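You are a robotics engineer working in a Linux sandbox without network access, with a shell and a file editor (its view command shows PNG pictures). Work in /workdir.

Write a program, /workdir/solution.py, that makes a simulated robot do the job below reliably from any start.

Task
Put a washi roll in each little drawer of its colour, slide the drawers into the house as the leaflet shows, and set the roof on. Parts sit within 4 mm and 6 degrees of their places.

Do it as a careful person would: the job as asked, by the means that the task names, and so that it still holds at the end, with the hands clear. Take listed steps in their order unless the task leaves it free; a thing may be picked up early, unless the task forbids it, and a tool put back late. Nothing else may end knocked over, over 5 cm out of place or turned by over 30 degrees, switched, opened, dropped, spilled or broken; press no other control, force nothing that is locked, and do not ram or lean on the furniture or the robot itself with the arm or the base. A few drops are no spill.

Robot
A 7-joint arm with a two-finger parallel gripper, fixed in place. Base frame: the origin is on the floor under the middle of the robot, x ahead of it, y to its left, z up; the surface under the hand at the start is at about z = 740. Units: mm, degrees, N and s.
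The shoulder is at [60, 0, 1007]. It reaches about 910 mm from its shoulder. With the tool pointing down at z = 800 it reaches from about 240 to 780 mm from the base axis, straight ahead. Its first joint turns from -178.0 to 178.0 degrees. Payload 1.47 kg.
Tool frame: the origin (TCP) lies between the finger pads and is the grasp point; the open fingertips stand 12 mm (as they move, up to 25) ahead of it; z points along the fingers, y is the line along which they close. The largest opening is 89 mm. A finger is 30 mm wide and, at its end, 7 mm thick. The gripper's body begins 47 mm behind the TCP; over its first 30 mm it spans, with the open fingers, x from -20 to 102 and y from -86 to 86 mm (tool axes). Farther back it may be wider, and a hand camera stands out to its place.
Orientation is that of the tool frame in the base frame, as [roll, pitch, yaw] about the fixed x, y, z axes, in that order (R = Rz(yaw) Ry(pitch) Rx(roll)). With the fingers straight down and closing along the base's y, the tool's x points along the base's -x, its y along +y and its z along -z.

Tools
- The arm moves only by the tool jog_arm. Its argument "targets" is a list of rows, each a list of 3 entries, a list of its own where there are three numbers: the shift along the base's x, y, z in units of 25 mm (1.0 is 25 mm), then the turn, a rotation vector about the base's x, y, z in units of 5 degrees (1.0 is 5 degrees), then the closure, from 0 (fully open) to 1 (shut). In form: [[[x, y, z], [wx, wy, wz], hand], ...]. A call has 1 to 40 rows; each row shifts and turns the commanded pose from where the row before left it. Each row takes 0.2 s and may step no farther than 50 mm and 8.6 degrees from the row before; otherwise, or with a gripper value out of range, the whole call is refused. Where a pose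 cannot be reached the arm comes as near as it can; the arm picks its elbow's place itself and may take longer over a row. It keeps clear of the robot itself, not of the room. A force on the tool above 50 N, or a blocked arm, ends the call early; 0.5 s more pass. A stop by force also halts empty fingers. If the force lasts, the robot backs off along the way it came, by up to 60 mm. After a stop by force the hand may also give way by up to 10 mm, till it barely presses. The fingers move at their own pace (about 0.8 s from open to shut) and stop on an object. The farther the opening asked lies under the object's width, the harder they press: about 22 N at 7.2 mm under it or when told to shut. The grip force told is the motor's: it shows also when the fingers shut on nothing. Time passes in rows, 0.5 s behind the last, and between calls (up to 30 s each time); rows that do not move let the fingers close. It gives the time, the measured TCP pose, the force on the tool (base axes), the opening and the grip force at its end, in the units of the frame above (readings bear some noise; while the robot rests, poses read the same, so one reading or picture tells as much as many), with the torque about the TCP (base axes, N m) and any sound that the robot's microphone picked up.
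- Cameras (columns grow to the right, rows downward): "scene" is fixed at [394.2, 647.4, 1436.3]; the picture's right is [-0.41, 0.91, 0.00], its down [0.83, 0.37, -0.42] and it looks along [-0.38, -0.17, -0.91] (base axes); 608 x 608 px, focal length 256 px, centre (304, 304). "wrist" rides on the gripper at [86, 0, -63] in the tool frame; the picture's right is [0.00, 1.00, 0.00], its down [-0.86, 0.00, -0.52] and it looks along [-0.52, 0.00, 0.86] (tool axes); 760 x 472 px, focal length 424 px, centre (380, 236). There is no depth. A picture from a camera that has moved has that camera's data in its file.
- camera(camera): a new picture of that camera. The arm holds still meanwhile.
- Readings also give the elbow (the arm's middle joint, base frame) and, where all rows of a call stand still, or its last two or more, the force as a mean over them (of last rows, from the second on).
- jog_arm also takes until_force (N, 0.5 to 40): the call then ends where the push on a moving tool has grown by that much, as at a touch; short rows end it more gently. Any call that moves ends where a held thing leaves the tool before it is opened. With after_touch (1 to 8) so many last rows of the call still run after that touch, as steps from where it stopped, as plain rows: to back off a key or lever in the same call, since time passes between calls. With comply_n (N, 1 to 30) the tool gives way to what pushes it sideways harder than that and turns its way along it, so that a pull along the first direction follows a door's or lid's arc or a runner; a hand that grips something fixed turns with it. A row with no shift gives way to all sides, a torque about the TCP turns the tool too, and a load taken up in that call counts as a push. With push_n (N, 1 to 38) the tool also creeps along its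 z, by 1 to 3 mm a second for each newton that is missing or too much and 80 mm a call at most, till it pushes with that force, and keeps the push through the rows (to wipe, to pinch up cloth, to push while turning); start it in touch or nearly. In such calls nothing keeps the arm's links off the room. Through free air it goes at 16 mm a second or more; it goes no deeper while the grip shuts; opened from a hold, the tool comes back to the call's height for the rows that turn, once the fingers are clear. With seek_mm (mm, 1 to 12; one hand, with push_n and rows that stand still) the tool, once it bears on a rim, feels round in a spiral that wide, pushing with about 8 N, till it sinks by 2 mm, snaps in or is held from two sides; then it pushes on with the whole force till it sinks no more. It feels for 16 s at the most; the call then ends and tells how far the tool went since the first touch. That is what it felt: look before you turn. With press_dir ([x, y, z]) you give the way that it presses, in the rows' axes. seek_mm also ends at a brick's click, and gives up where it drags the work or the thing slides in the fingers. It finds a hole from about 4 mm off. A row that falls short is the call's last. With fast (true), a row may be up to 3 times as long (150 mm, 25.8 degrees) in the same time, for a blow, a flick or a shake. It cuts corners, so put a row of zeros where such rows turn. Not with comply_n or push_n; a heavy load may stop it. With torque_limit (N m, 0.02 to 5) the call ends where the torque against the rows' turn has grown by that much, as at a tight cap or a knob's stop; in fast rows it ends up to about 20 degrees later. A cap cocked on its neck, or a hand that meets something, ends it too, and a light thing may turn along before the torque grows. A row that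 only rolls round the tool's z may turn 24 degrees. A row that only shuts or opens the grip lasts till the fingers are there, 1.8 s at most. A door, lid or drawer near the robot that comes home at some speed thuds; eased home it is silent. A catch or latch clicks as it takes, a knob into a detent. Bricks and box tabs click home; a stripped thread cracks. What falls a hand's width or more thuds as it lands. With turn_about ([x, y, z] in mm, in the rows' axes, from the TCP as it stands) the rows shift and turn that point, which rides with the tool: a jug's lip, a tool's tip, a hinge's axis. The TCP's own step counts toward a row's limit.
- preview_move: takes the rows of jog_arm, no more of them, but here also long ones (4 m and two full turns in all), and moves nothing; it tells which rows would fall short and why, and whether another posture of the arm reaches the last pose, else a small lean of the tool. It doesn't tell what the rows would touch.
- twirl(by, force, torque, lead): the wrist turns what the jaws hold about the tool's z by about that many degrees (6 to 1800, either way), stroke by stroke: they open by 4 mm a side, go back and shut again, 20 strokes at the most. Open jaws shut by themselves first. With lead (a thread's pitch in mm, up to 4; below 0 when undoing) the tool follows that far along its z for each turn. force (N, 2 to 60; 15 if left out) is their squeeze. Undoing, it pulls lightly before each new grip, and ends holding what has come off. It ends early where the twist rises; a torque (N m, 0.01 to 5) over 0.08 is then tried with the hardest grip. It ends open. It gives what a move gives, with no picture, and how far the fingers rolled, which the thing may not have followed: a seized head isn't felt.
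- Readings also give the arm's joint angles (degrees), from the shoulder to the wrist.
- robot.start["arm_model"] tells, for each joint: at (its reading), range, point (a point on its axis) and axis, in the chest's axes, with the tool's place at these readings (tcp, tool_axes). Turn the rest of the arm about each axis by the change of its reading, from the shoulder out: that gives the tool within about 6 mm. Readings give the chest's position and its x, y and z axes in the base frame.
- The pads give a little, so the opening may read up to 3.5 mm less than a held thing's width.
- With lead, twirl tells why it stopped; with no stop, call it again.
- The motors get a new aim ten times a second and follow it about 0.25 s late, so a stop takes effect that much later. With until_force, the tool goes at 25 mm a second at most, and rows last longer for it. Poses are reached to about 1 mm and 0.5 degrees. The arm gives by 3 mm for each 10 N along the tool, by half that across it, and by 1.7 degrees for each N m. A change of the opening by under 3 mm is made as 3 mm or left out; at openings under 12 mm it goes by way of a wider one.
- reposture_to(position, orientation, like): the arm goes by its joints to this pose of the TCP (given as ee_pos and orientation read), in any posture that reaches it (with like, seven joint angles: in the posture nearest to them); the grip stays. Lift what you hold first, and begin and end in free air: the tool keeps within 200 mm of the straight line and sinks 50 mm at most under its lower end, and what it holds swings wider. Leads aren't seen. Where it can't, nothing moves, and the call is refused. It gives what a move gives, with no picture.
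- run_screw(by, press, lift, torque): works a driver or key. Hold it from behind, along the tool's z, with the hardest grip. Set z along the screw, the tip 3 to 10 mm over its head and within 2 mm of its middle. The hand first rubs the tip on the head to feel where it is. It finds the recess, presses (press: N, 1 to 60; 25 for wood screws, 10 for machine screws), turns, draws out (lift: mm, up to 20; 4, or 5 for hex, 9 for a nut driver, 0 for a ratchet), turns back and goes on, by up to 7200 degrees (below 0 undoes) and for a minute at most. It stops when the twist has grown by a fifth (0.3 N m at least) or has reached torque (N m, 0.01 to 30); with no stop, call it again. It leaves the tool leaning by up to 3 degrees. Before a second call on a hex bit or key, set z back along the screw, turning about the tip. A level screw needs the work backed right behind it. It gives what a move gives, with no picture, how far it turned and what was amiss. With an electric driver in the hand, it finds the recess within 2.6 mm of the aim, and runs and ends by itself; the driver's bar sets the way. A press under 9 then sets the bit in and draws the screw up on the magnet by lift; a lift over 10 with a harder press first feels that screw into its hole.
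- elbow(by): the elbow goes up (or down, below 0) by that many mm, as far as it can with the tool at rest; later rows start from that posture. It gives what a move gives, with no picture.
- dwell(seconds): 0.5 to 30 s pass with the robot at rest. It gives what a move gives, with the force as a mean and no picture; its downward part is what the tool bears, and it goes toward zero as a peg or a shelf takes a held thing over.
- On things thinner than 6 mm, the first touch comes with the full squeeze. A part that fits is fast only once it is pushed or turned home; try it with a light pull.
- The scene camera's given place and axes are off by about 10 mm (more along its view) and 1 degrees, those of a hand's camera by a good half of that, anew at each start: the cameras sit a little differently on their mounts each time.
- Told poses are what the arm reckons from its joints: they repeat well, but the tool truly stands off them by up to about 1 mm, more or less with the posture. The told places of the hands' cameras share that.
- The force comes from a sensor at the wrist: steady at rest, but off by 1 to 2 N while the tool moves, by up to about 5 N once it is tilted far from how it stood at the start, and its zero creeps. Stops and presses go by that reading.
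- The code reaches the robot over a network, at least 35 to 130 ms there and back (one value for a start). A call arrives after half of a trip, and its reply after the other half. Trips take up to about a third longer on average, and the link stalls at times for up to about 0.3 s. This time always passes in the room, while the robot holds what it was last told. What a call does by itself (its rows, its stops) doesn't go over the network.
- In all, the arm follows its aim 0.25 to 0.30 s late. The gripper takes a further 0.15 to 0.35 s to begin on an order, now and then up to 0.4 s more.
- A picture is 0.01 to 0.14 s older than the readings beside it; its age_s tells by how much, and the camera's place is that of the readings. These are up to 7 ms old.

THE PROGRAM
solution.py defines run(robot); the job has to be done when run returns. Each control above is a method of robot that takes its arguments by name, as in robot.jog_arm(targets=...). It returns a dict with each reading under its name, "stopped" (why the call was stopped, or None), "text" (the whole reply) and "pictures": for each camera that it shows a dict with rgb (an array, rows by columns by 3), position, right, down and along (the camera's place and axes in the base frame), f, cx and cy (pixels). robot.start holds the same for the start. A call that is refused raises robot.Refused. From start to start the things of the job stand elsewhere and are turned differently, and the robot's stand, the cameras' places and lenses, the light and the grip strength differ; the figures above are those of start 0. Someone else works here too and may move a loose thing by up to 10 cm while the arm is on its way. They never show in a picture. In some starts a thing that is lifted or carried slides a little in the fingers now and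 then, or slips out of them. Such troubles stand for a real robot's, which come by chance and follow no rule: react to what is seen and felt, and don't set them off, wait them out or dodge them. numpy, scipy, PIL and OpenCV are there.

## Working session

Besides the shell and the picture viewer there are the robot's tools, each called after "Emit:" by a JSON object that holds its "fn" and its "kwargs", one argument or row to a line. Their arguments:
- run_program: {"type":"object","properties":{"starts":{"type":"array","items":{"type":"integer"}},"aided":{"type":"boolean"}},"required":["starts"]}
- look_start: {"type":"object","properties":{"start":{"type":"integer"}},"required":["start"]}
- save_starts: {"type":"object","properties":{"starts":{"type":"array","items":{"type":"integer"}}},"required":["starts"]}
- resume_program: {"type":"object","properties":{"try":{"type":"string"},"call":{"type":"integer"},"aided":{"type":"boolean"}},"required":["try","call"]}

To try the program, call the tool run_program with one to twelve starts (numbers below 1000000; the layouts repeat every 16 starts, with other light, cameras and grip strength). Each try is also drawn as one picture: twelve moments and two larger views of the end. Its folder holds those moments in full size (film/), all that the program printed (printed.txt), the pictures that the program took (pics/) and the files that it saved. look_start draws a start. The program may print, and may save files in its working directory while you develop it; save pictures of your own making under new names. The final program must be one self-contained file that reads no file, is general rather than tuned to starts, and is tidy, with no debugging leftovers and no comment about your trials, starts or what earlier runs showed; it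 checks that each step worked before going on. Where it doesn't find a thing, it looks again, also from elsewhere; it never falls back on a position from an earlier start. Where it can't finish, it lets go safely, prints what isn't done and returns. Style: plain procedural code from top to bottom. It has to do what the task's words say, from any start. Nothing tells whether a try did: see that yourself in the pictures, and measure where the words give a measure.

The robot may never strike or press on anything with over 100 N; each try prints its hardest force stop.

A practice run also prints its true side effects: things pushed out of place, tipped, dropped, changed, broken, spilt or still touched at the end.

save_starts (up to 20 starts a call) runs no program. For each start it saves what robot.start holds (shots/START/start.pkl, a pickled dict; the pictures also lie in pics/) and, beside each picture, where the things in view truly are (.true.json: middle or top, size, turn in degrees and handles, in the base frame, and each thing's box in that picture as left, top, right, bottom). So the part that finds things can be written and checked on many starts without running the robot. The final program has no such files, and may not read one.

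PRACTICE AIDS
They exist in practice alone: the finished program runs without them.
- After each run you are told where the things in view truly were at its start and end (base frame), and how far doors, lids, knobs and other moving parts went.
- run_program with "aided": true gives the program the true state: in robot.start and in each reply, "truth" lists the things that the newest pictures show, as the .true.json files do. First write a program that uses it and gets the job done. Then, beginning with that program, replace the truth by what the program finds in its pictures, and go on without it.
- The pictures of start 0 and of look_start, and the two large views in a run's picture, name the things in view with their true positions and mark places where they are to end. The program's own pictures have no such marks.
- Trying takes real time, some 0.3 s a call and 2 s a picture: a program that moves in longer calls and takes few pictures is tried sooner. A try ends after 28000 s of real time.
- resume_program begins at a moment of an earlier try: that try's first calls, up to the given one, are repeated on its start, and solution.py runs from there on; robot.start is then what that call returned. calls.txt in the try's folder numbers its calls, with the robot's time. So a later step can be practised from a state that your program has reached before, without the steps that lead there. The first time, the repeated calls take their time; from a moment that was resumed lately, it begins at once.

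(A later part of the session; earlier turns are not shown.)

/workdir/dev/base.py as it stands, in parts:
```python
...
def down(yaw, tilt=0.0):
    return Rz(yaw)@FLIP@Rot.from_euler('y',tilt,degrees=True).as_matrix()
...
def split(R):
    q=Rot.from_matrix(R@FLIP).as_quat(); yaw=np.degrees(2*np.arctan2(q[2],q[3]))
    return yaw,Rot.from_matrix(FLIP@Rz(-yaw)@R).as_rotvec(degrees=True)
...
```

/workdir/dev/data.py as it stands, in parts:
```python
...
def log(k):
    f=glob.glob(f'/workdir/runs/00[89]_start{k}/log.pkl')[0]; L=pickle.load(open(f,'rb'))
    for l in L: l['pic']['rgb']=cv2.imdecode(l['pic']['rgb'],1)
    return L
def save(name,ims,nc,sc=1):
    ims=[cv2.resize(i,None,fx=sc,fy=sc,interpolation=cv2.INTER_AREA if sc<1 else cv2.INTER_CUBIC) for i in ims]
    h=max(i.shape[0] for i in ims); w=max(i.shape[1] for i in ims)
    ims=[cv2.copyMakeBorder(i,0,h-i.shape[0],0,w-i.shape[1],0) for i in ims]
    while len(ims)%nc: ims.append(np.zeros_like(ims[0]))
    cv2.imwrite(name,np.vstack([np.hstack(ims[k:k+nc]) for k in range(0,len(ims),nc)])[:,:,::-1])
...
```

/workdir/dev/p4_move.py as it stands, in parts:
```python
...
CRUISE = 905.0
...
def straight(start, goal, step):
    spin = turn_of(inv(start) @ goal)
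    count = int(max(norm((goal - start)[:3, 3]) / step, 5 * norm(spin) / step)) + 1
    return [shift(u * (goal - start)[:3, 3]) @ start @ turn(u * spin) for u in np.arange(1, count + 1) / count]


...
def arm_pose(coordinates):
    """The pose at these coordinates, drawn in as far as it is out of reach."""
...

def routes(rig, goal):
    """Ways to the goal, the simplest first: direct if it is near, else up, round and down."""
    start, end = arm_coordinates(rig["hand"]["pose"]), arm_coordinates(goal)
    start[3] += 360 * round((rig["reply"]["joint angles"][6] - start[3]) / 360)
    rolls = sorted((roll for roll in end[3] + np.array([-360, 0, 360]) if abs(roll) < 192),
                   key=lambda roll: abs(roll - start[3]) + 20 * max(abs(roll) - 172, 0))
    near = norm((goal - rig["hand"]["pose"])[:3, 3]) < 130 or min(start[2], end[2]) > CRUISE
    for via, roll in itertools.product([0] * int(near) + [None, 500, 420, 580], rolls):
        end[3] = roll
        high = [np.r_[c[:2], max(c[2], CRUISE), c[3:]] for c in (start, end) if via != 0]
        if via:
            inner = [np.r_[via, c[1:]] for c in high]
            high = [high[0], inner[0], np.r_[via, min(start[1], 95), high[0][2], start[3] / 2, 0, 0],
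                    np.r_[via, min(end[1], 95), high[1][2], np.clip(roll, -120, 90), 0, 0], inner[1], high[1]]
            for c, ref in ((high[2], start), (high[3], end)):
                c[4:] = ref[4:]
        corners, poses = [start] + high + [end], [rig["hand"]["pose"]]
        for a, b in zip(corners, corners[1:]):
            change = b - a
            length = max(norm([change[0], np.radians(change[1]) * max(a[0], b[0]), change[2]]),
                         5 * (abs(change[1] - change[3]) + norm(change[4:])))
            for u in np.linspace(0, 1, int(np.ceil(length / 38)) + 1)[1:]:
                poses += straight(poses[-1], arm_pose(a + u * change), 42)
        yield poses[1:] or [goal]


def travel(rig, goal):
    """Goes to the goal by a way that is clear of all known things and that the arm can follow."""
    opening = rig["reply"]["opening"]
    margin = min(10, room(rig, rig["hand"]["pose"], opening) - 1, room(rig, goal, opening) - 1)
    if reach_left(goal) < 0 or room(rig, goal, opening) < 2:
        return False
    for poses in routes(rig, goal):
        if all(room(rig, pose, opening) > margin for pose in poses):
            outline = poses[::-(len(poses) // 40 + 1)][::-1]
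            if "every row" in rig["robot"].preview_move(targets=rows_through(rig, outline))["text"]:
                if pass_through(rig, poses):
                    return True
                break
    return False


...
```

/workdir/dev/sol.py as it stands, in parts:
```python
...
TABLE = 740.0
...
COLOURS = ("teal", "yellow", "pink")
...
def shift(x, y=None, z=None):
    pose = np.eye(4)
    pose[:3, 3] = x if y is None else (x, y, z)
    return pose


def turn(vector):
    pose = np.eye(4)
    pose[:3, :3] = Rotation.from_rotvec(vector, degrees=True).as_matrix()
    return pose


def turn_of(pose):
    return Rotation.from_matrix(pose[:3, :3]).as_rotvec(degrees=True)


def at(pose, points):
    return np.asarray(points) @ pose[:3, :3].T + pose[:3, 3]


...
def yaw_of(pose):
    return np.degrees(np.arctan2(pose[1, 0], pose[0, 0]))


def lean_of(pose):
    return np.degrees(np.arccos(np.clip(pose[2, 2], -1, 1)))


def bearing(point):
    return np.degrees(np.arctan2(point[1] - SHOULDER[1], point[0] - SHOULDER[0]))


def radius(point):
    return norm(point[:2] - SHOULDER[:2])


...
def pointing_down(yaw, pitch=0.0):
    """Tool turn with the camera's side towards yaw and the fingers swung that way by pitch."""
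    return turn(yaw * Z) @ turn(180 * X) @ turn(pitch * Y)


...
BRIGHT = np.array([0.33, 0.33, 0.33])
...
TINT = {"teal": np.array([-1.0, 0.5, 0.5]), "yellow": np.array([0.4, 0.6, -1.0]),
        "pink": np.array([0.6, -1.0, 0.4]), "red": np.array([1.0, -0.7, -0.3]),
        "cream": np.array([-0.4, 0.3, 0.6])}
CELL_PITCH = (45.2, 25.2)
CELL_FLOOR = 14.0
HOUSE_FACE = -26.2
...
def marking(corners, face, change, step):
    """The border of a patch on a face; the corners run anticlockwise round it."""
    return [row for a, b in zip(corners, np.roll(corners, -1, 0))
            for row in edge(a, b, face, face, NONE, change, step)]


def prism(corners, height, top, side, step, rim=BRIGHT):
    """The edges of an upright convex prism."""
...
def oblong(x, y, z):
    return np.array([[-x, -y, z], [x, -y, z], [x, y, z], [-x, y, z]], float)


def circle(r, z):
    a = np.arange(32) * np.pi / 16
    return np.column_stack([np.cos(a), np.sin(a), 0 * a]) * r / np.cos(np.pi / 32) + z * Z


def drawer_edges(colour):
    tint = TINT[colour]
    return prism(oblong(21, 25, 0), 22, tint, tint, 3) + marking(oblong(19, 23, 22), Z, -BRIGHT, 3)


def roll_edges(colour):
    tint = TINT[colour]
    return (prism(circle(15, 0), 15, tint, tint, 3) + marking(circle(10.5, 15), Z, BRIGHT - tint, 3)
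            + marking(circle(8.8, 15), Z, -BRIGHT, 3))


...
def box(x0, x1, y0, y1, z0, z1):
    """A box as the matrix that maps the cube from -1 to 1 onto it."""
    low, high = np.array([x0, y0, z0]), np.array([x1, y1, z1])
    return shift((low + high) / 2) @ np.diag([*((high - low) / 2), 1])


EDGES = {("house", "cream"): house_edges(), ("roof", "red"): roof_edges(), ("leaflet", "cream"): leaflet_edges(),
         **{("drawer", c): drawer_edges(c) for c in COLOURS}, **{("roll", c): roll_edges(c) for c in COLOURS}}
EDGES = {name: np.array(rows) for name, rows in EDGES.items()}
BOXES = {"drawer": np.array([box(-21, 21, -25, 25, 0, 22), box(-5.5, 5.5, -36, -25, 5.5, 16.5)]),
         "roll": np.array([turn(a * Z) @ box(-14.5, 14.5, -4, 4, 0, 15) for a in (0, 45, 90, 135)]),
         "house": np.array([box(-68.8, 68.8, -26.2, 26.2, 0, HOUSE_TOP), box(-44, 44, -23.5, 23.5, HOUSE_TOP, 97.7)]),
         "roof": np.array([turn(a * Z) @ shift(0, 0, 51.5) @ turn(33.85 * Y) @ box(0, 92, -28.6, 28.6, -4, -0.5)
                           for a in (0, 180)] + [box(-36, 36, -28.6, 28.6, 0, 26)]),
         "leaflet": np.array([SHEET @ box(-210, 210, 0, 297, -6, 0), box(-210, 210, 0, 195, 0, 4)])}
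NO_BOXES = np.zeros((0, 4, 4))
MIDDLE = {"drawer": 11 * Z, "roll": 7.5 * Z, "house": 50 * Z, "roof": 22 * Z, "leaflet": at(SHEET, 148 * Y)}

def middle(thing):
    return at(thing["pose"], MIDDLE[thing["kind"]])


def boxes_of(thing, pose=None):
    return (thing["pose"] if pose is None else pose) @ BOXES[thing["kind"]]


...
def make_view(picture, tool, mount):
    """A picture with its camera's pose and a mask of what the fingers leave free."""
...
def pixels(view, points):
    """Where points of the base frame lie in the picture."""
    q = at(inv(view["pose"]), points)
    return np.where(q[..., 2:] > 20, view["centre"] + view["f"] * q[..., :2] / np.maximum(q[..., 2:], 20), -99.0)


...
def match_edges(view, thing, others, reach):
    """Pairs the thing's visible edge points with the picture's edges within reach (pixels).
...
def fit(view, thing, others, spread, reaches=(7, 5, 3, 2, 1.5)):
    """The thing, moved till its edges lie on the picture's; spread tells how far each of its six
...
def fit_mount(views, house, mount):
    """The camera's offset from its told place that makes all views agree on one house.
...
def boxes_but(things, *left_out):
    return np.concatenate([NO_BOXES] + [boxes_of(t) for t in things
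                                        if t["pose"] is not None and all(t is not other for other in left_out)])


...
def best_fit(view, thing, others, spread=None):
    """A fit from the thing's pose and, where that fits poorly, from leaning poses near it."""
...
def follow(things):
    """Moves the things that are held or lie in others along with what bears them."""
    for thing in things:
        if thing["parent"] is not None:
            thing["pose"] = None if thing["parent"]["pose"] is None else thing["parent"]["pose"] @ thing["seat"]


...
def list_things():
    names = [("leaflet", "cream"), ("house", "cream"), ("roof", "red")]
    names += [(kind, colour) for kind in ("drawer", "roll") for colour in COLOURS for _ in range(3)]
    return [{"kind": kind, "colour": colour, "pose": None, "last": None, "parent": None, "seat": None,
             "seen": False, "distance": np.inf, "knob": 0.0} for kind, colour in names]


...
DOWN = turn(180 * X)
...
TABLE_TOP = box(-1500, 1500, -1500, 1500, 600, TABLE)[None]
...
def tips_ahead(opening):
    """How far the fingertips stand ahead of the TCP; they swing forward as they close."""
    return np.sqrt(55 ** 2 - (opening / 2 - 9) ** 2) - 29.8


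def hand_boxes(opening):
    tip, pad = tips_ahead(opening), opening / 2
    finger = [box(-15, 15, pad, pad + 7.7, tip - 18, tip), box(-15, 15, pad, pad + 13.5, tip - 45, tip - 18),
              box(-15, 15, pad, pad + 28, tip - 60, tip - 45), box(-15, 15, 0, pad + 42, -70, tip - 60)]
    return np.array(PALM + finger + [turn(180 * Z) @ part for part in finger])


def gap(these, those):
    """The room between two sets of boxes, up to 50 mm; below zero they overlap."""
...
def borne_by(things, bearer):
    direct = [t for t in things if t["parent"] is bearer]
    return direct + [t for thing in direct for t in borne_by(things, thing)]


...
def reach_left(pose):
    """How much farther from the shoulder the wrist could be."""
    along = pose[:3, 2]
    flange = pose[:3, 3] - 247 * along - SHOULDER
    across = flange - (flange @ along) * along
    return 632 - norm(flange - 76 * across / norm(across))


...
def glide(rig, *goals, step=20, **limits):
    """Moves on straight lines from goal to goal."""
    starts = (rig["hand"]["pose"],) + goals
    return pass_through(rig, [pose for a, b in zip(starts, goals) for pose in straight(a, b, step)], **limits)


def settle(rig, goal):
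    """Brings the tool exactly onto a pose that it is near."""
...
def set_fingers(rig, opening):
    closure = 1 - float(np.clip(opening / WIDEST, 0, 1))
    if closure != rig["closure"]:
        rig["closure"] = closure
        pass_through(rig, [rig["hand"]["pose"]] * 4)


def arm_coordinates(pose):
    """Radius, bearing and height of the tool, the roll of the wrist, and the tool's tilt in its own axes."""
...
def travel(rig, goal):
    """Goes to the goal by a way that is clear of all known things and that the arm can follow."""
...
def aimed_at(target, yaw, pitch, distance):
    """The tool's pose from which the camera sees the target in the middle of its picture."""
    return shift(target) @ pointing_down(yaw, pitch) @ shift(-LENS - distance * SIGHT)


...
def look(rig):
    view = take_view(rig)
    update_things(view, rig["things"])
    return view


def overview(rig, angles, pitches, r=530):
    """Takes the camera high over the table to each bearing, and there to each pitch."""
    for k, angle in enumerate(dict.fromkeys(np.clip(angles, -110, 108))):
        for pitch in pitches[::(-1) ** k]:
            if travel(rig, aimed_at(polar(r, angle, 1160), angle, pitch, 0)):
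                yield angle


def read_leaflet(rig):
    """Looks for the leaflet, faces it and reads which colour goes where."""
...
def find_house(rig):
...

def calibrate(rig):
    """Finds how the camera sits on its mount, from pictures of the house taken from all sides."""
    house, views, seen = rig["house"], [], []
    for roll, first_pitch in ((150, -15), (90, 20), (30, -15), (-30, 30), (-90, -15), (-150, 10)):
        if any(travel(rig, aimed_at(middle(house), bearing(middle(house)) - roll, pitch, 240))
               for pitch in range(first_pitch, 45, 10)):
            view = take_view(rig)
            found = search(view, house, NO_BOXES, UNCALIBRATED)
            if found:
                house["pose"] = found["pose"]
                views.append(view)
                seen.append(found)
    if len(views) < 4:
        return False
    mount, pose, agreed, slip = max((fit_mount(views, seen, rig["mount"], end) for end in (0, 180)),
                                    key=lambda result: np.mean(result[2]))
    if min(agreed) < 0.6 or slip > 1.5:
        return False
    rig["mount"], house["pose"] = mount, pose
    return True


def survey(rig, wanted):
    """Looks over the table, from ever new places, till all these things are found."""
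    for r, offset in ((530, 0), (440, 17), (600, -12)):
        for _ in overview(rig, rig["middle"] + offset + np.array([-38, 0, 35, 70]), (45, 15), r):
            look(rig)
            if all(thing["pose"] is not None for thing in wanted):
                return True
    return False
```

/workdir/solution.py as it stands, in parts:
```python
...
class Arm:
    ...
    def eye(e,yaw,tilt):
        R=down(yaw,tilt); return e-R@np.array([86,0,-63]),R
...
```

```bash
cd /workdir/dev && python - <<'EOF'
s=open('p5_look.py').read()
a=s.index('def calibrate'); b=s.index('def survey')
s=s[:a]+'''def calibrate(rig):
    """Finds how the camera sits on its mount, and which side of the house is its front, from
    pictures of the house taken from all round."""
    house, views = rig["house"], []
    centre = middle(house)
    for roll, first_pitch in ((150, -15), (90, 20), (30, -15), (-30, 30), (-90, -15), (-150, 10)):
        if any(travel(rig, aimed_at(centre, bearing(centre) - roll, pitch, 240)) for pitch in range(first_pitch, 45, 10)):
            views.append(take_view(rig))
    if len(views) < 4:
        return False
    guesses = [shift(*centre[:2], TABLE) @ turn((yaw_of(house["pose"]) + end) * Z) for end in (0, 180)]
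    mount, pose, agreed = max((fit_mount(views, dict(house, pose=guess), rig["mount"]) for guess in guesses),
                              key=lambda result: np.mean(result[2]))
    if min(agreed) < 0.5 or np.mean(agreed) < 0.72:
        return False
    rig["mount"], rig["middle"] = mount, bearing(centre)
    house.update(pose=pose, distance=240)
    return True


'''+s[b:]
open('p5_look.py','w').write(s)
s=open('p1_geo.py').read()
s=s.replace('''def roll_edges(colour):
    tint = TINT[colour]
    return (prism(circle(15, 0), 15, tint, tint, 3) + marking(circle(10.5, 15), Z, BRIGHT - tint, 3)
            + marking(circle(8.8, 15), Z, -BRIGHT, 3))
''','''def core_edges(colour):
    """The white ring that a roll's core shows on top."""
    return marking(circle(10.5, 15), Z, BRIGHT - TINT[colour], 3) + marking(circle(8.8, 15), Z, -BRIGHT, 3)


def roll_edges(colour):
    return prism(circle(15, 0), 15, TINT[colour], TINT[colour], 3) + core_edges(colour)
''')
s=s.replace('''         **{("drawer", c): drawer_edges(c) for c in COLOURS}, **{("roll", c): roll_edges(c) for c in COLOURS}}''','''         **{(kind, colour): edges(colour) for colour in COLOURS
            for kind, edges in (("drawer", drawer_edges), ("roll", roll_edges), ("core", core_edges))}}''')
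s=s.replace('''NO_BOXES = np.zeros((0, 4, 4))
MIDDLE = {"drawer": 11 * Z, "roll": 7.5 * Z,''','''NO_BOXES = BOXES["core"] = np.zeros((0, 4, 4))
WALLS = np.array([turn(a * Z) @ wall for a in (0, 180) for wall in (box(19, 21, -25, 25, 0, 22), box(-21, 21, 23, 25, 0, 22))])
MIDDLE = {"drawer": 11 * Z, "roll": 7.5 * Z, "core": 15 * Z,''')
s=s.replace('''def at(pose, points):''','''def raised(pose, height):
    return shift(0, 0, height) @ pose


def at(pose, points):''')
open('p1_geo.py','w').write(s)
EOF
cat > p6_hand.py <<'EOF'
# ---------------------------------------------------------------- taking things and putting them down

HOVER = 65.0
IN_HAND = {"roll": (3, 2, 3, 8, 8, 0.01), "drawer": (1, 3, 3, 6, 2, 2), "roof": (4, 2, 4, 2, 6, 2)}


def grasp_at(point, yaw, pitch, width, cost=0.0, slide=0.0):
    """A grasp: the tool's pose in the thing's frame, with the fingertips' edge through the point."""
    return {"tool": shift(point) @ pointing_down(yaw, pitch) @ shift(slide, 0, -tips_ahead(width)),
            "width": width, "cost": cost + abs(pitch) / 8}


ROLL_GRASPS = [grasp_at(7.5 * Z, yaw, pitch, 30, slide=slide) for yaw in range(0, 360, 15)
               for pitch, slide in ((0, 0), (12, 0), (-12, 0), (24, 5), (-24, -5), (34, 8))]
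FRONT_GRASPS = [grasp_at((0, -22, 8), -90, pitch, 42, cost) for pitch, cost in ((-15, -4), (-8, -1.5), (0, 0))]


def awkwardness(rig, tool, opening, *left_out):
    """How ill the hand would stand at this pose and above it; infinite if it can't."""
    reach = min(reach_left(tool), reach_left(raised(tool, HOVER)))
    lean = lean_of(tool @ DOWN)
    if reach < 2 or lean > 42:
        return np.inf
    free = gap(tool @ hand_boxes(opening), boxes_but(rig["things"], *left_out))
    if free < 2 or gap(tool @ hand_boxes(opening), TABLE_TOP) < 1.5:
        return np.inf
    roll = abs(arm_coordinates(tool)[3])
    return max(8 - free, 0) + lean / 10 + roll / 90 + max(roll - 150, 0) / 10 + max(15 - reach, 0) / 5


def rank_grasps(rig, thing, grasps, serves):
    """The grasps that the hand has room for and that serve the purpose, the best first."""
    ranked, own = [], [thing] + borne_by(rig["things"], thing)
    for grasp in grasps:
        ill, spare = min((awkwardness(rig, thing["pose"] @ grasp["tool"], grasp["width"] + spare, *own) + (14 - spare) / 3, spare)
                         for spare in (14, 7))
        if ill < np.inf:
            ranked.append(dict(grasp, cost=grasp["cost"] + ill, opening=grasp["width"] + spare))
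    return list(itertools.islice(filter(serves, sorted(ranked, key=lambda grasp: grasp["cost"])), 10))


def has_moved(thing, pose, by):
    return (thing["pose"] is None or norm(middle(thing) - middle(dict(thing, pose=pose))) > by
            or norm(turn_of(inv(pose) @ thing["pose"])) > 2 * by)


def find(rig, thing):
    """Makes sure that the thing's place is known: looks round where it last was, then everywhere."""
    if thing["pose"] is None and thing["last"] is not None:
        place = thing["last"][:3, 3]
        for _ in overview(rig, [bearing(place)], (31, 20), np.clip(radius(place), 400, 600)):
            look(rig)
            if thing["pose"] is not None:
                break
    return thing["pose"] is not None or survey(rig, [thing])


def attach(thing, parent, pose):
    thing.update(pose=pose, parent=parent, seat=None if parent is None else inv(parent["pose"]) @ pose)


def let_go(rig, thing, spare=8):
    """Opens the fingers by this much and counts the thing as loose where it is."""
    set_fingers(rig, rig["reply"]["opening"] + spare)
    attach(thing, None, thing["pose"])
    thing["distance"] = np.inf


def check_hold(rig, thing):
    """Takes a picture and measures how the thing sits in the fingers; false if it has left them."""
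    view = take_view(rig)
    held = best_fit(view, thing, NO_BOXES, IN_HAND[thing["kind"]])
    holding = held["support"] > 0.55 and abs(rig["reply"]["opening"] - rig["width"]) < 5
    if holding:
        attach(thing, rig["hand"], held["pose"])
    elif abs(rig["reply"]["opening"] - rig["width"]) >= 5:
        thing.update(last=thing["pose"], pose=None, parent=None)
    follow(rig["things"])
    update_things(view, rig["things"])
    return holding


def pick(rig, thing, grasps, serves=lambda grasp: True):
    """Takes the thing and lifts it, checking on the way down that it still lies there."""
    for _ in range(6):
        if not find(rig, thing):
            return False
        planned = thing["pose"]
        grasp = next((g for g in rank_grasps(rig, thing, grasps, serves)
                      if travel(rig, raised(planned @ g["tool"], HOVER))), None)
        if grasp is None:
            return False
        set_fingers(rig, grasp["opening"])
        for height in (30, 0):
            look(rig)
            if (has_moved(thing, planned, 8) or not thing["seen"]
                    or not glide(rig, raised(thing["pose"] @ grasp["tool"], height), step=10, until_force=6)):
                break
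            planned = thing["pose"]
        else:
            settle(rig, planned @ grasp["tool"])
            rig["width"] = grasp["width"]
            set_fingers(rig, grasp["width"] - 9)
            if abs(rig["reply"]["opening"] - grasp["width"]) < 5:
                attach(thing, rig["hand"], planned)
                glide(rig, raised(rig["hand"]["pose"], HOVER), step=12)
                if check_hold(rig, thing):
                    return True
                if thing["parent"] is not None:
                    glide(rig, planned @ grasp["tool"], step=10, until_force=4)
                    let_go(rig, thing)
            set_fingers(rig, grasp["opening"])
        glide(rig, raised(planned @ grasp["tool"], HOVER))
    return False


EOF
cat > p7_job.py <<'EOF'
# ---------------------------------------------------------------- the job

def drop_poses(rig, drawer, in_hand):
    """Tool poses that hold a roll level over the drawer's middle with the fingers just above its rim."""
    corners = at(inv(in_hand), oblong(15, 24, tips_ahead(30)))
    height = 24 - corners[:, 2].min()
    centre = at(drawer["pose"], 2 * Z) + (height - 2) * Z
    poses = [shift(centre) @ shift(-drawer["pose"][:3, 3]) @ drawer["pose"] @ turn(yaw * Z) @ inv(in_hand)
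             for yaw in range(0, 360, 20)]
    held = borne_by(rig["things"], rig["hand"])
    ranked = sorted(((awkwardness(rig, pose, 38, drawer, *held), k) for k, pose in enumerate(poses)))
    return [poses[k] for ill, k in ranked if ill < np.inf]


def roll_in(view, roll, drawer):
    """The roll's pose in the drawer's frame, or None if its core doesn't show lying flat there."""
    core = max((fit(view, dict(roll, kind="core", pose=drawer["pose"] @ shift(x, y, 2)), drawer["pose"] @ WALLS,
                    (3, 3, 0.7, 2, 2, 0.01)) for x in (-3, 0, 3) for y in (-7, -3.5, 0, 3.5, 7)), key=lambda t: t["support"])
    return inv(drawer["pose"]) @ core["pose"] if core["support"] > 0.6 else None


def fill(rig, drawer, roll):
    """Puts the roll into the drawer."""
    if not (find(rig, drawer) and pick(rig, roll, ROLL_GRASPS, lambda g: drop_poses(rig, drawer, inv(g["tool"])))):
        return False
    for _ in range(6):
        if not find(rig, drawer):
            break
        planned = drawer["pose"]
        if not any(travel(rig, raised(pose, 45)) for pose in drop_poses(rig, drawer, roll["seat"])[:8]):
            break
        if not check_hold(rig, roll):
            return False
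        if has_moved(drawer, planned, 8) or not drawer["seen"]:
            continue
        hand = rig["hand"]["pose"]
        goal = min(drop_poses(rig, drawer, roll["seat"]), key=lambda pose: norm(turn_of(inv(hand) @ pose)))
        glide(rig, goal, step=10, until_force=6)
        settle(rig, goal)
        let_go(rig, roll)
        attach(roll, drawer, drawer["pose"] @ shift(0, 0, 2))
        glide(rig, raised(goal, 45))
        seat = roll_in(look(rig), roll, drawer)
        print("seat", None if seat is None else seat[:3, 3].round(1), "lean", round(lean_of(drawer["pose"])))
        return seat is not None
    return False


def cell_of(house, cell):
    """The frame at the middle of a cell's sill, with y into the house."""
    return house["pose"] @ shift((cell[1] - 1) * CELL_PITCH[0], HOUSE_FACE, CELL_FLOOR + cell[0] * CELL_PITCH[1])


def entering(depth, play=0.6, tilt=0.0, side=1):
    """A drawer's pose in a cell's frame: its upper far corner on one side is this deep inside and
    this far from ceiling and wall, and the drawer is tilted so that this corner leads."""
    return (shift(side * (21.6 - play), depth, 23.2 - play) @ turn(0.6 * side * tilt * Z) @ turn(-tilt * X)
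            @ shift(-side * 21, -25, -22))


ENTRY = ((-5, 2.0, 8), (1.3, 2.0, 8), (2.2, 0.5, 8), (5, 0.7, 6), (9, 0.6, 0))


def insert(rig, drawer, cell):
    house = rig["house"]

    def serves(grasp):
        tools = [cell_of(house, cell) @ pose @ grasp["tool"] for pose in (entering(*ENTRY[0]), entering(-5), entering(24))]
        return all(awkwardness(rig, tool, 50, drawer, *borne_by(rig["things"], drawer), *borne_by(rig["things"], house)) < np.inf for tool in tools)

    if not pick(rig, drawer, FRONT_GRASPS, serves):
        return False
    tool_for = lambda pose: cell_of(house, cell) @ pose @ inv(drawer["seat"])
    if not travel(rig, raised(tool_for(entering(-12)), 60)):
        return False
    if not check_hold(rig, drawer):
        return False
    glide(rig, tool_for(entering(-12, *ENTRY[0][1:])), tool_for(entering(*ENTRY[0])), step=10)
    settle(rig, tool_for(entering(*ENTRY[0])))
    check_hold(rig, drawer)
    glide(rig, *[tool_for(entering(*stage)) for stage in ENTRY[1:]], step=2)
    check_hold(rig, drawer)
    depth = max(d for d in range(24, 30) if d == 24 or gap(tool_for(entering(d)) @ hand_boxes(50), boxes_of(house)) > 2)
    glide(rig, tool_for(entering(depth)), step=4)
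    check_hold(rig, drawer)
    let_go(rig, drawer)
    attach(drawer, house, drawer["pose"])
    back = shift(-36 * house["pose"][:3, 1])
    glide(rig, back @ rig["hand"]["pose"], step=10)
    set_fingers(rig, 0)
    pusher = lambda d: cell_of(house, cell) @ shift(0, d - 61, 6) @ pointing_down(-90, 0) @ shift(15, 0, -tips_ahead(0))
    glide(rig, pusher(depth - 5), step=10)
    look(rig)
    glide(rig, pusher(49.5), step=4)
    look(rig)
    attach(drawer, house, cell_of(house, cell) @ shift(0, 25, 0))
    glide(rig, pusher(35), raised(pusher(20), 70))
    set_fingers(rig, 60)
    look(rig)
    return True


def run(robot):
    things = list_things()
    rig = {"robot": robot, "things": things, "leaflet": things[0], "house": things[1], "roof": things[2],
           "hand": {}, "closure": 0.0, "mount": np.eye(4)}
    note(rig, robot.start)
    pattern = find_house(rig) and read_leaflet(rig)
    print(pattern and "".join(c[0] for c in pattern.values()))
    print("calibrated", calibrate(rig), "survey", survey(rig, things))
    for cell in ((0, 0), (1, 1), (2, 2)):
        drawers = [t for t in things if t["kind"] == "drawer" and t["parent"] is None]
        drawer = min((t for t in drawers if rank_grasps(rig, t, FRONT_GRASPS, lambda g: True)), key=lambda t: -lean_of(t["pose"]))
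        roll = next(t for t in things if t["kind"] == "roll" and t["parent"] is None and t["colour"] == drawer["colour"])
        print("fill", fill(rig, drawer, roll))
        print("insert", insert(rig, drawer, cell))
EOF
cat > dbg.py <<'EOF'


# ======== DEBUG
import pickle, sys, time
_n = [0]; _log = []
_take_view, _update, _note = take_view, update_things, note
_rig = {}
def take_view(rig):
    r = rig["robot"].camera(camera="wrist"); _rig["rig"] = rig
    v = make_view(r["pictures"]["wrist"], rig["hand"]["pose"], rig["mount"])
    f = sys._getframe(1); names = []
    while f and f.f_code.co_name != "run" and len(names) < 4: names.append(f"{f.f_code.co_name}:{f.f_lineno}"); f = f.f_back
    p = dict(r["pictures"]["wrist"]); p["rgb"] = cv2.imencode(".png", p["rgb"])[1]
    ix = {id(t): k for k, t in enumerate(rig["things"])}
    snap = lambda: [dict(t, parent=None if t["parent"] is None else ix.get(id(t["parent"]), -1)) for t in rig["things"]]
    _log.append(dict(pic=p, tool=rig["hand"]["pose"], mount=rig["mount"], where=names, truth=r.get("truth"), before=snap(),
                     clock=rig["reply"]["clock"], opening=rig["reply"]["opening"], force=rig["reply"]["force"], joints=rig["reply"]["joint angles"]))
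    _rig["snap"] = snap
    return v
def update_things(view, things):
    _update(view, things); _log[-1]["after"] = _rig["snap"]()
_events = []
def note(rig, reply):
    _note(rig, reply)
    if reply.get("stopped"):
        f = sys._getframe(2); names = []
        while f and len(names) < 4: names.append(f"{f.f_code.co_name}:{f.f_lineno}"); f = f.f_back
        print("STOP", len(_log), reply["stopped"], reply["force"], names)
_run = run
def run(robot):
    t0 = time.time()
    try: _run(robot)
    finally:
        pickle.dump(_log, open("log.pkl", "wb")); print("pictures", len(_log), "clock", _log[-1]["clock"], "real", round(time.time() - t0))
EOF
cat > build.sh <<'EOF'
#!/bin/bash
cd /workdir/dev; cat p[0-9]_*.py > sol.py
if [ "$1" = dbg ]; then cat sol.py $2 dbg.py > ../solution.py; fi
if [ "$1" = final ]; then cp sol.py ../solution.py; fi
python -c "import sol"
EOF
./build.sh dbg
```

```text
(no output)
```

Emit:
{"fn": "run_program", "kwargs": {
  "starts": [32],
  "aided": true
}}

```text
start 32: the program crashed; ended at 46 s after 89 calls; force stops 0; side effects: none; picture: runs/010_start32/film.png
truly, at the start (base frame, mm): drawer house middle [172.0, 600.0, 789.0], turned -29.0 degrees; teal matchbox tray middle [-209.0, 467.0, 757.0], turned 111.0 degrees; teal washi roll middle [477.0, 493.0, 753.0], turned 105.0 degrees; yellow matchbox tray middle [-4.0, 496.0, 757.0], turned 176.0 degrees; yellow washi roll middle [432.0, 406.0, 751.0], turned 91.0 degrees; pink matchbox tray middle [-96.0, 646.0, 757.0], turned -1.0 degrees; yellow matchbox tray middle [-248.0, 543.0, 757.0], turned 79.0 degrees; pink matchbox tray middle [-176.0, 647.0, 757.0], turned -1.0 degrees; pink washi roll middle [563.0, 441.0, 753.0], turned -111.0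 degrees; teal matchbox tray middle [-118.0, 448.0, 757.0], turned -83.0 degrees; teal washi roll middle [539.0, 492.0, 753.0], turned -170.0 degrees; pink matchbox tray middle [-98.0, 551.0, 757.0], turned -1.0 degrees; pink washi roll middle [495.0, 403.0, 751.0], turned -106.0 degrees; teal matchbox tray middle [-16.0, 403.0, 757.0], turned 107.0 degrees; yellow matchbox tray middle [-178.0, 552.0, 757.0], turned -1.0 degrees; yellow washi roll middle [471.0, 545.0, 753.0], turned 99.0 degrees
truly, at the end (base frame, mm): drawer house middle [172.0, 600.0, 789.0], turned -29.0 degrees; teal matchbox tray middle [-209.0, 467.0, 757.0], turned 111.0 degrees; yellow matchbox tray middle [-4.0, 496.0, 757.0], turned 176.0 degrees; pink matchbox tray middle [-96.0, 646.0, 757.0], turned -1.0 degrees; yellow matchbox tray middle [-248.0, 543.0, 757.0], turned 79.0 degrees; yellow washi roll middle [368.0, 595.0, 753.0], turned 124.0 degrees; pink matchbox tray middle [-176.0, 647.0, 757.0], turned -1.0 degrees; teal matchbox tray middle [-118.0, 448.0, 757.0], turned -83.0 degrees; pink matchbox tray middle [-98.0, 551.0, 757.0], turned -1.0 degrees; teal matchbox tray middle [-16.0, 403.0, 757.0], turned 107.0 degrees; teal washi roll middle [306.0, 599.0, 753.0], turned 117.0 degrees; yellow matchbox tray middle [-178.0, 552.0, 757.0], turned -1.0 degrees; yellow washi roll middle [471.0, 545.0, 753.0], turned 99.0 degrees; card roof middle [475.0, 674.0, 772.0], turned 88.0 degrees; drawer house parts board middle [438.0, 565.0, 743.0], turned -2.0 degrees; drawer house leaflet middle [192.0, 878.0, 873.0], turned 0.0 degrees
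typyptpty
pictures 8 clock 40.0 real 39
Traceback (most recent call last):
  File "solution.py", line 1074, in run
    try: _run(robot)
         ~~~~^^^^^^^
  File "solution.py", line 1036, in run
    print("calibrated", calibrate(rig), "survey", survey(rig, things))
                                                  ~~~~~~^^^^^^^^^^^^^
  File "solution.py", line 804, in survey
    for _ in overview(rig, rig["middle"] + offset + np.array([-38, 0, 35, 70]), (45, 15), r):
                           ~~~^^^^^^^^^^
KeyError: 'middle'
```

```bash
cd /workdir/dev && wc -l p?_*.py && cat > v.py <<'EOF'
"""v.py RUN [list | i j k ... | a-b] [sc=] [nc=] [crop=x0,y0,x1,y1]"""
from data import *; import sys
from sol import *
np.set_printoptions(linewidth=200,suppress=True,precision=1)
def load(run):
    d=sorted(glob.glob(f'/workdir/runs/*{run}'))[-1]; return pickle.load(open(d+'/log.pkl','rb'))
def view_of(l):
    return make_view(dict(l['pic'],rgb=cv2.imdecode(l['pic']['rgb'],1)),l['tool'],l['mount'])
def state(l,key='after'):
    T=[dict(t) for t in l.get(key,l['before'])]; hand={'pose':l['tool']}
    for t in T: t['parent']=None if t['parent'] is None else hand if t['parent']<0 else T[t['parent']]
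    return T
def overlay(l,sc=1,marks=True):
    v=view_of(l); im=cv2.resize(cv2.imdecode(l['pic']['rgb'],1),None,fx=sc,fy=sc,interpolation=cv2.INTER_CUBIC if sc>=1 else cv2.INTER_AREA); T=state(l)
    for t in T:
        if t['pose'] is None or not marks: continue
        o=boxes_but(T,t,*borne_by(T,t))
        if t['kind']=='roll' and t['parent'] is not None and t['parent'].get('kind')=='drawer': t=dict(t,kind='core'); o=t['parent']['pose']@WALLS
        P,n,off,f=match_edges(v,t,o,2)
        for uv,oo,ff in zip(pixels(v,P),off,f):
            cv2.circle(im,tuple(np.round(((uv+.5)*sc-.5)*8).astype(int)),7,(0,255,0) if ff and abs(oo)<0.8 else (255,0,255),-1,cv2.LINE_AA,3)
    return im
if __name__=='__main__':
    L=load(sys.argv[1]); opt=dict(a.split('=') for a in sys.argv[2:] if '=' in a); ids=[]
    for a in sys.argv[2:]:
        if '=' in a or a=='list': continue
        ids+=range(int(a.split('-')[0]),min(len(L),int(a.split('-')[1])+1)) if '-' in a else [int(a)]
    if 'list' in sys.argv:
        for i in ids or range(len(L)):
            l=L[i]; print(i,l['clock'],'<'.join(l['where']),arm_coordinates(l['tool']).round().astype(int),'o',l['opening'],'f',l['force'])
    else:
        sc=float(opt.get('sc',0.6)); ims=[]
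        for i in ids:
            im=overlay(L[i],sc,opt.get('marks','1')=='1')
            if 'crop' in opt: x0,y0,x1,y1=(int(int(c)*sc) for c in opt['crop'].split(',')); im=im[y0:y1,x0:x1].copy()
            cv2.putText(im,str(i)+' '+L[i]['where'][min(1,len(L[i]['where'])-1)].split(':')[0],(4,16),0,0.55,(255,0,0),2); ims.append(im)
        save('t.png',ims,min(len(ims),int(opt.get('nc',3))))
EOF
python v.py 32 list; python v.py 32 0-8 sc=0.5 nc=4
```

```text
  204 p1_geo.py
  155 p2_fit.py
  199 p3_find.py
  174 p4_move.py
   78 p5_look.py
  116 p6_hand.py
  116 p7_job.py
 1042 total
0 5.6 find_house:774 [ 473   22 1068    0    0   22] o 88.8 f [-0.5, 0.3, -0.3]
1 7.5 find_house:774 [ 513   22 1056    0    0   45] o 88.8 f [-0.7, -0.2, -0.7]
2 10.8 find_house:774 [ 513   57 1055    0    0   45] o 88.8 f [-0.8, -0.6, -1.0]
3 13.8 read_leaflet:757 [ 559   89 1058    0    0   70] o 88.8 f [-0.6, -1.5, -1.5]
4 15.7 read_leaflet:762 [ 570   81 1061    0    0   76] o 88.8 f [-0.3, -2.4, -1.6]
5 24.8 calibrate:788 [544  75 933 146   0 -15] o 88.8 f [-0.3, -0.8, 0.3]
6 36.9 calibrate:788 [602  79 954  30   1  15] o 88.8 f [0.2, -0.8, 0.6]
7 40.0 calibrate:788 [576  77 948 -32  -1  30] o 88.8 f [-0.4, -0.6, -0.5]
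```

View /workdir/dev/t.png

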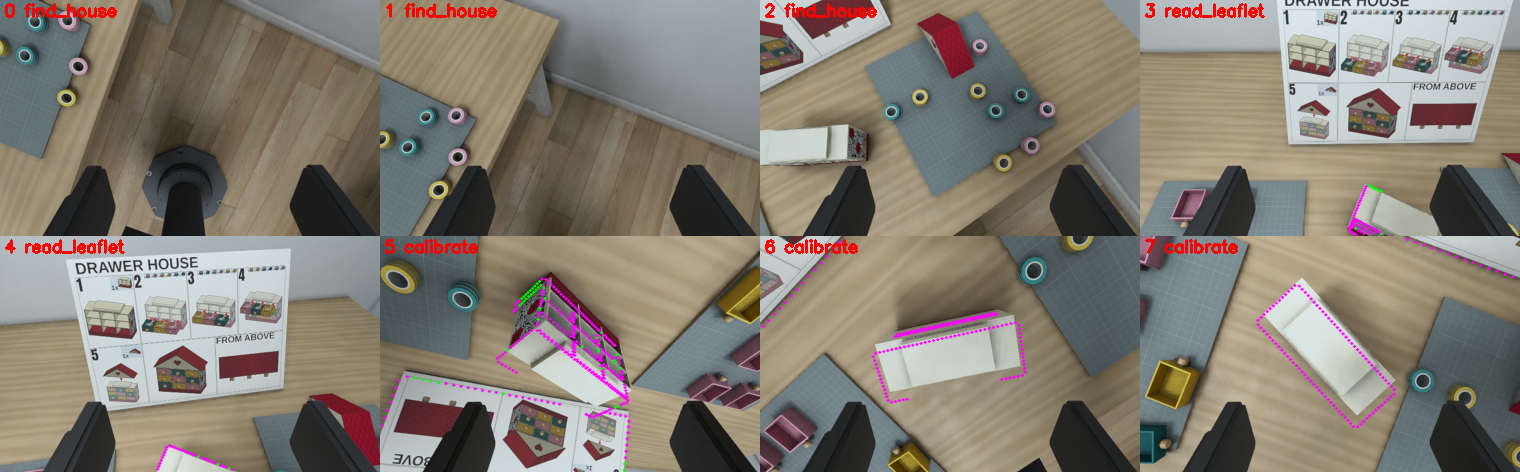

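```bash
cd /workdir/dev && python - <<'EOF'
s=open('dbg.py').read()
s=s.replace('''_run = run
def run(robot):
    t0 = time.time()
    try: _run(robot)
''','''_run = run
class _Robot:
    def __init__(s, r): s.r = r; s.start = r.start
    def __getattr__(s, k): return getattr(s.r, k)
    def preview_move(s, **kw):
        r = s.r.preview_move(**kw)
        if "every row" not in r["text"]:
            g = sys._getframe(1).f_locals
            open("previews.txt", "a").write(f"{len(_log)} {arm_coordinates(g['rig']['hand']['pose']).round()} {g['rig']['reply']['joint angles']} -> {arm_coordinates(g['goal']).round()} n={len(kw['targets'])} {r['text'][:400]}\\n")
        return r
def run(robot):
    t0 = time.time(); np.set_printoptions(suppress=True, linewidth=200)
    try: _run(_Robot(robot))
''')
open('dbg.py','w').write(s)
EOF
./build.sh dbg
```

```text
(no output)
```

Emit:
{"fn": "run_program", "kwargs": {
  "starts": [32],
  "aided": true
}}

```text
start 32: the program crashed; ended at 46 s after 93 calls; force stops 0; side effects: none; picture: runs/011_start32/film.png
truly, at the start (base frame, mm): drawer house middle [172.0, 600.0, 789.0], turned -29.0 degrees; teal matchbox tray middle [-209.0, 467.0, 757.0], turned 111.0 degrees; teal washi roll middle [477.0, 493.0, 753.0], turned 105.0 degrees; yellow matchbox tray middle [-4.0, 496.0, 757.0], turned 176.0 degrees; yellow washi roll middle [432.0, 406.0, 751.0], turned 91.0 degrees; pink matchbox tray middle [-96.0, 646.0, 757.0], turned -1.0 degrees; yellow matchbox tray middle [-248.0, 543.0, 757.0], turned 79.0 degrees; pink matchbox tray middle [-176.0, 647.0, 757.0], turned -1.0 degrees; pink washi roll middle [563.0, 441.0, 753.0], turned -111.0 degrees; teal matchbox tray middle [-118.0,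 448.0, 757.0], turned -83.0 degrees; teal washi roll middle [539.0, 492.0, 753.0], turned -170.0 degrees; pink matchbox tray middle [-98.0, 551.0, 757.0], turned -1.0 degrees; pink washi roll middle [495.0, 403.0, 751.0], turned -106.0 degrees; teal matchbox tray middle [-16.0, 403.0, 757.0], turned 107.0 degrees; yellow matchbox tray middle [-178.0, 552.0, 757.0], turned -1.0 degrees; yellow washi roll middle [471.0, 545.0, 753.0], turned 99.0 degrees
truly, at the end (base frame, mm): drawer house middle [172.0, 600.0, 789.0], turned -29.0 degrees; teal matchbox tray middle [-209.0, 467.0, 757.0], turned 111.0 degrees; yellow matchbox tray middle [-4.0, 496.0, 757.0], turned 176.0 degrees; pink matchbox tray middle [-96.0, 646.0, 757.0], turned -1.0 degrees; yellow matchbox tray middle [-248.0, 543.0, 757.0], turned 79.0 degrees; yellow washi roll middle [368.0, 595.0, 753.0], turned 124.0 degrees; pink matchbox tray middle [-176.0, 647.0, 757.0], turned -1.0 degrees; teal matchbox tray middle [-118.0, 448.0, 757.0], turned -83.0 degrees; pink matchbox tray middle [-98.0, 551.0, 757.0], turned -1.0 degrees; teal matchbox tray middle [-16.0, 403.0, 757.0], turned 107.0 degrees; teal washi roll middle [306.0, 599.0, 753.0], turned 117.0 degrees; yellow matchbox tray middle [-178.0, 552.0, 757.0], turned -1.0 degrees; yellow washi roll middle [471.0, 545.0, 753.0], turned 99.0 degrees; card roof middle [475.0, 674.0, 772.0], turned 88.0 degrees; drawer house parts board middle [438.0, 565.0, 743.0], turned -2.0 degrees; drawer house leaflet middle [192.0, 878.0, 873.0], turned 0.0 degrees
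typyptpty
pictures 8 clock 39.6 real 47
Traceback (most recent call last):
  File "solution.py", line 1083, in run
    try: _run(_Robot(robot))
         ~~~~^^^^^^^^^^^^^^^
  File "solution.py", line 1036, in run
    print("calibrated", calibrate(rig), "survey", survey(rig, things))
                                                  ~~~~~~^^^^^^^^^^^^^
  File "solution.py", line 804, in survey
    for _ in overview(rig, rig["middle"] + offset + np.array([-38, 0, 35, 70]), (45, 15), r):
                           ~~~^^^^^^^^^^
KeyError: 'middle'
```

```bash
cd /workdir/runs/011_start32 && wc -l previews.txt; cut -c1-520 previews.txt | sed -n '1,3p;20,21p;50,51p'
```

```text
69 previews.txt
5 [ 570.   81. 1062.   -0.   -0.   76.] [75.0, 2.6, 6.0, 145.5, -0.2, -44.1, -0.3] -> [543.  75. 934. 146.  -0. -15.] n=33 would fall short: row 18, 23 (row 18: joint 6 at its end (1 is at the shoulder); short by 2.0 mm and 3.0 degrees; another posture of the arm reaches the last pose)
5 [ 570.   81. 1062.   -0.   -0.   76.] [75.0, 2.6, 6.0, 145.5, -0.2, -44.1, -0.3] -> [543.  75. 934. 146.  -0. -15.] n=33 would fall short: row 18, 23 (row 18: joint 6 at its end (1 is at the shoulder); short by 2.0 mm and 3.0 degrees; another posture of the arm reaches the last pose)
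6 [543.  75. 934. 146.  -0. -15.] [44.8, 44.0, 49.7, 71.5, 152.2, -64.6, -18.0] -> [606.  80. 953.  91.  -0.  20.] n=13 would fall short: row 5, 6, 7, 8, 9, 10, 11, 12, 13 (row 5: joint 6 at its end (1 is at the shoulder); short by 7.0 mm and 6.0 degrees; another posture of the arm reaches the last pose)
6 [543.  75. 934. 146.  -0. -15.] [44.8, 44.0, 49.7, 71.5, 152.2, -64.6, -18.0] -> [650.  77. 945.  28.  -0.  -5.] n=24 would fall short: row 21, 22, 23, 24 (row 21: joint 6 at its end (1 is at the shoulder); short by 11.0 mm and 0.0 degrees; another posture of the arm reaches the last pose)
6 [543.  75. 934. 146.  -0. -15.] [44.8, 44.0, 49.7, 71.5, 152.2, -64.6, -18.0] -> [650.  77. 945.  28.  -0.  -5.] n=29 would fall short: row 26, 27, 28, 29 (row 26: joint 6 at its end (1 is at the shoulder); short by 26.0 mm and 0.0 degrees; another posture of the arm reaches the last pose)
8 [573.  77. 950. -32.  -0.  30.] [25.9, 63.7, 93.0, 85.6, 113.6, -64.4, -175.3] -> [606.  79. 954. -90.  -0.  15.] n=10 would fall short: row 2, 3, 4, 5, 6, 7, 8, 9, 10 (row 2: joint 7 at its end (1 is at the shoulder); short by 4.0 mm and 6.0 degrees; another posture of the arm reaches the last pose)
8 [573.  77. 950. -32.  -0.  30.] [25.9, 63.7, 93.0, 85.6, 113.6, -64.4, -175.3] -> [606.  79. 954. -90.  -0.  15.] n=10 would fall short: row 2, 3, 4, 5, 6, 7, 8, 9, 10 (row 2: joint 7 at its end (1 is at the shoulder); short by 4.0 mm and 6.0 degrees; another posture of the arm reaches the last pose)
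```

```bash
cd /workdir/dev && python - <<'EOF'
s=open('p4_move.py').read()
a=s.index('def routes'); b=s.index('def travel')
s=s[:a]+'''def sweep(start, corners):
    """Closely spaced poses from the start along a line of arm coordinates."""
    poses = [start]
    for a, b in zip(corners, corners[1:]):
        change = b - a
        length = max(norm([change[0], np.radians(change[1]) * max(a[0], b[0]), change[2]]),
                     5 * (abs(change[1] - change[3]) + norm(change[4:])))
        for u in np.linspace(0, 1, int(np.ceil(length / 38)) + 1)[1:]:
            poses += straight(poses[-1], arm_pose(a + u * change), 42)
    return poses[1:] or [start]


def routes(rig, goal):
    """Ways to the goal, the simplest first: direct if it is near, else up, round and down.
    The tool is tilted little while it rolls, so that the wrist doesn't flip over."""
    here = rig["hand"]["pose"]
    start, end = arm_coordinates(here), arm_coordinates(goal)
    start[3] += 360 * round((rig["reply"]["joint angles"][6] - start[3]) / 360)
    rolls = sorted((roll for roll in end[3] + np.array([-360, 0, 360]) if abs(roll) < 192),
                   key=lambda roll: abs(roll - start[3]) + 20 * max(abs(roll) - 172, 0))
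    if abs(rolls[0] - start[3]) < 25 and (norm((goal - here)[:3, 3]) < 130 or min(start[2], end[2]) > CRUISE):
        yield sweep(here, [start, np.r_[end[:3], rolls[0], end[4:]]])
    for r, end[3] in itertools.product((None, 500, 420, 580), rolls):
        legs = []
        for low in (start, end):
            high = np.r_[low[:2], max(low[2], CRUISE), low[3:]]
            upright = np.r_[r or low[0], high[1:4], low[4:] * min(1, 16 / (norm(low[4:]) + 1e-9))]
            clear_of_mast = [np.r_[r, min(low[1], 95), high[2], np.clip(low[3], -150, 60), upright[4:]]] if r else []
            legs.append([low, high, upright] + clear_of_mast)
        yield sweep(here, legs[0] + legs[1][::-1])


'''+s[b:]
open('p4_move.py','w').write(s)
EOF
./build.sh dbg
```

```text
(no output)
```

Emit:
{"fn": "run_program", "kwargs": {
  "starts": [32],
  "aided": true
}}

```text
start 32: the program ran to its end; ended at 328 s after 206 calls; force stops 0; side effects: none; picture: runs/012_start32/film.png
truly, at the start (base frame, mm): drawer house middle [172.0, 600.0, 789.0], turned -29.0 degrees; teal matchbox tray middle [-209.0, 467.0, 757.0], turned 111.0 degrees; teal washi roll middle [477.0, 493.0, 753.0], turned 105.0 degrees; yellow matchbox tray middle [-4.0, 496.0, 757.0], turned 176.0 degrees; yellow washi roll middle [432.0, 406.0, 751.0], turned 91.0 degrees; pink matchbox tray middle [-96.0, 646.0, 757.0], turned -1.0 degrees; yellow matchbox tray middle [-248.0, 543.0, 757.0], turned 79.0 degrees; pink matchbox tray middle [-176.0, 647.0, 757.0], turned -1.0 degrees; pink washi roll middle [563.0, 441.0, 753.0], turned -111.0 degrees; teal matchbox tray middle [-118.0, 448.0, 757.0], turned -83.0 degrees; teal washi roll middle [539.0, 492.0, 753.0], turned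 -170.0 degrees; pink matchbox tray middle [-98.0, 551.0, 757.0], turned -1.0 degrees; pink washi roll middle [495.0, 403.0, 751.0], turned -106.0 degrees; teal matchbox tray middle [-16.0, 403.0, 757.0], turned 107.0 degrees; yellow matchbox tray middle [-178.0, 552.0, 757.0], turned -1.0 degrees; yellow washi roll middle [471.0, 545.0, 753.0], turned 99.0 degrees
truly, at the end (base frame, mm): drawer house middle [176.0, 615.0, 789.0], turned -24.0 degrees; teal matchbox tray middle [170.0, 605.0, 790.0], turned -25.0 degrees; yellow matchbox tray middle [-4.0, 496.0, 757.0], turned 176.0 degrees; pink matchbox tray middle [-96.0, 646.0, 757.0], turned -1.0 degrees; pink washi roll middle [530.0, 625.0, 753.0], turned -95.0 degrees; yellow matchbox tray middle [-248.0, 543.0, 757.0], turned 79.0 degrees; yellow washi roll middle [368.0, 595.0, 753.0], turned 124.0 degrees; pink matchbox tray middle [-176.0, 647.0, 757.0], turned -1.0 degrees; teal matchbox tray middle [-118.0, 448.0, 757.0], turned -83.0 degrees; pink matchbox tray middle [-99.0, 551.0, 757.0], turned -1.0 degrees; teal matchbox tray middle [210.0, 581.0, 815.0], turned -26.0 degrees; teal washi roll middle [306.0, 599.0, 753.0], turned 117.0 degrees; yellow matchbox tray middle [131.0, 627.0, 765.0], turned -23.0 degrees; card roof middle [475.0, 674.0, 772.0], turned 88.0 degrees; drawer house parts board middle [438.0, 565.0, 743.0], turned -2.0 degrees; drawer house parts board middle [-118.0, 551.0, 743.0], turned -1.0 degrees
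typyptpty
calibrated True survey True
seat [-0.4 -0.2  2.6] lean 1
fill True
insert True
STOP 34 stopped in row 21: the held thing left the tool; the commanded pose is now the measured one [0.1, -0.8, 0.8] ['travel:728', '<genexpr>:962', 'fill:962', 'run:1047']
fill False
insert True
fill False
insert True
pictures 56 clock 328.0 real 238
```

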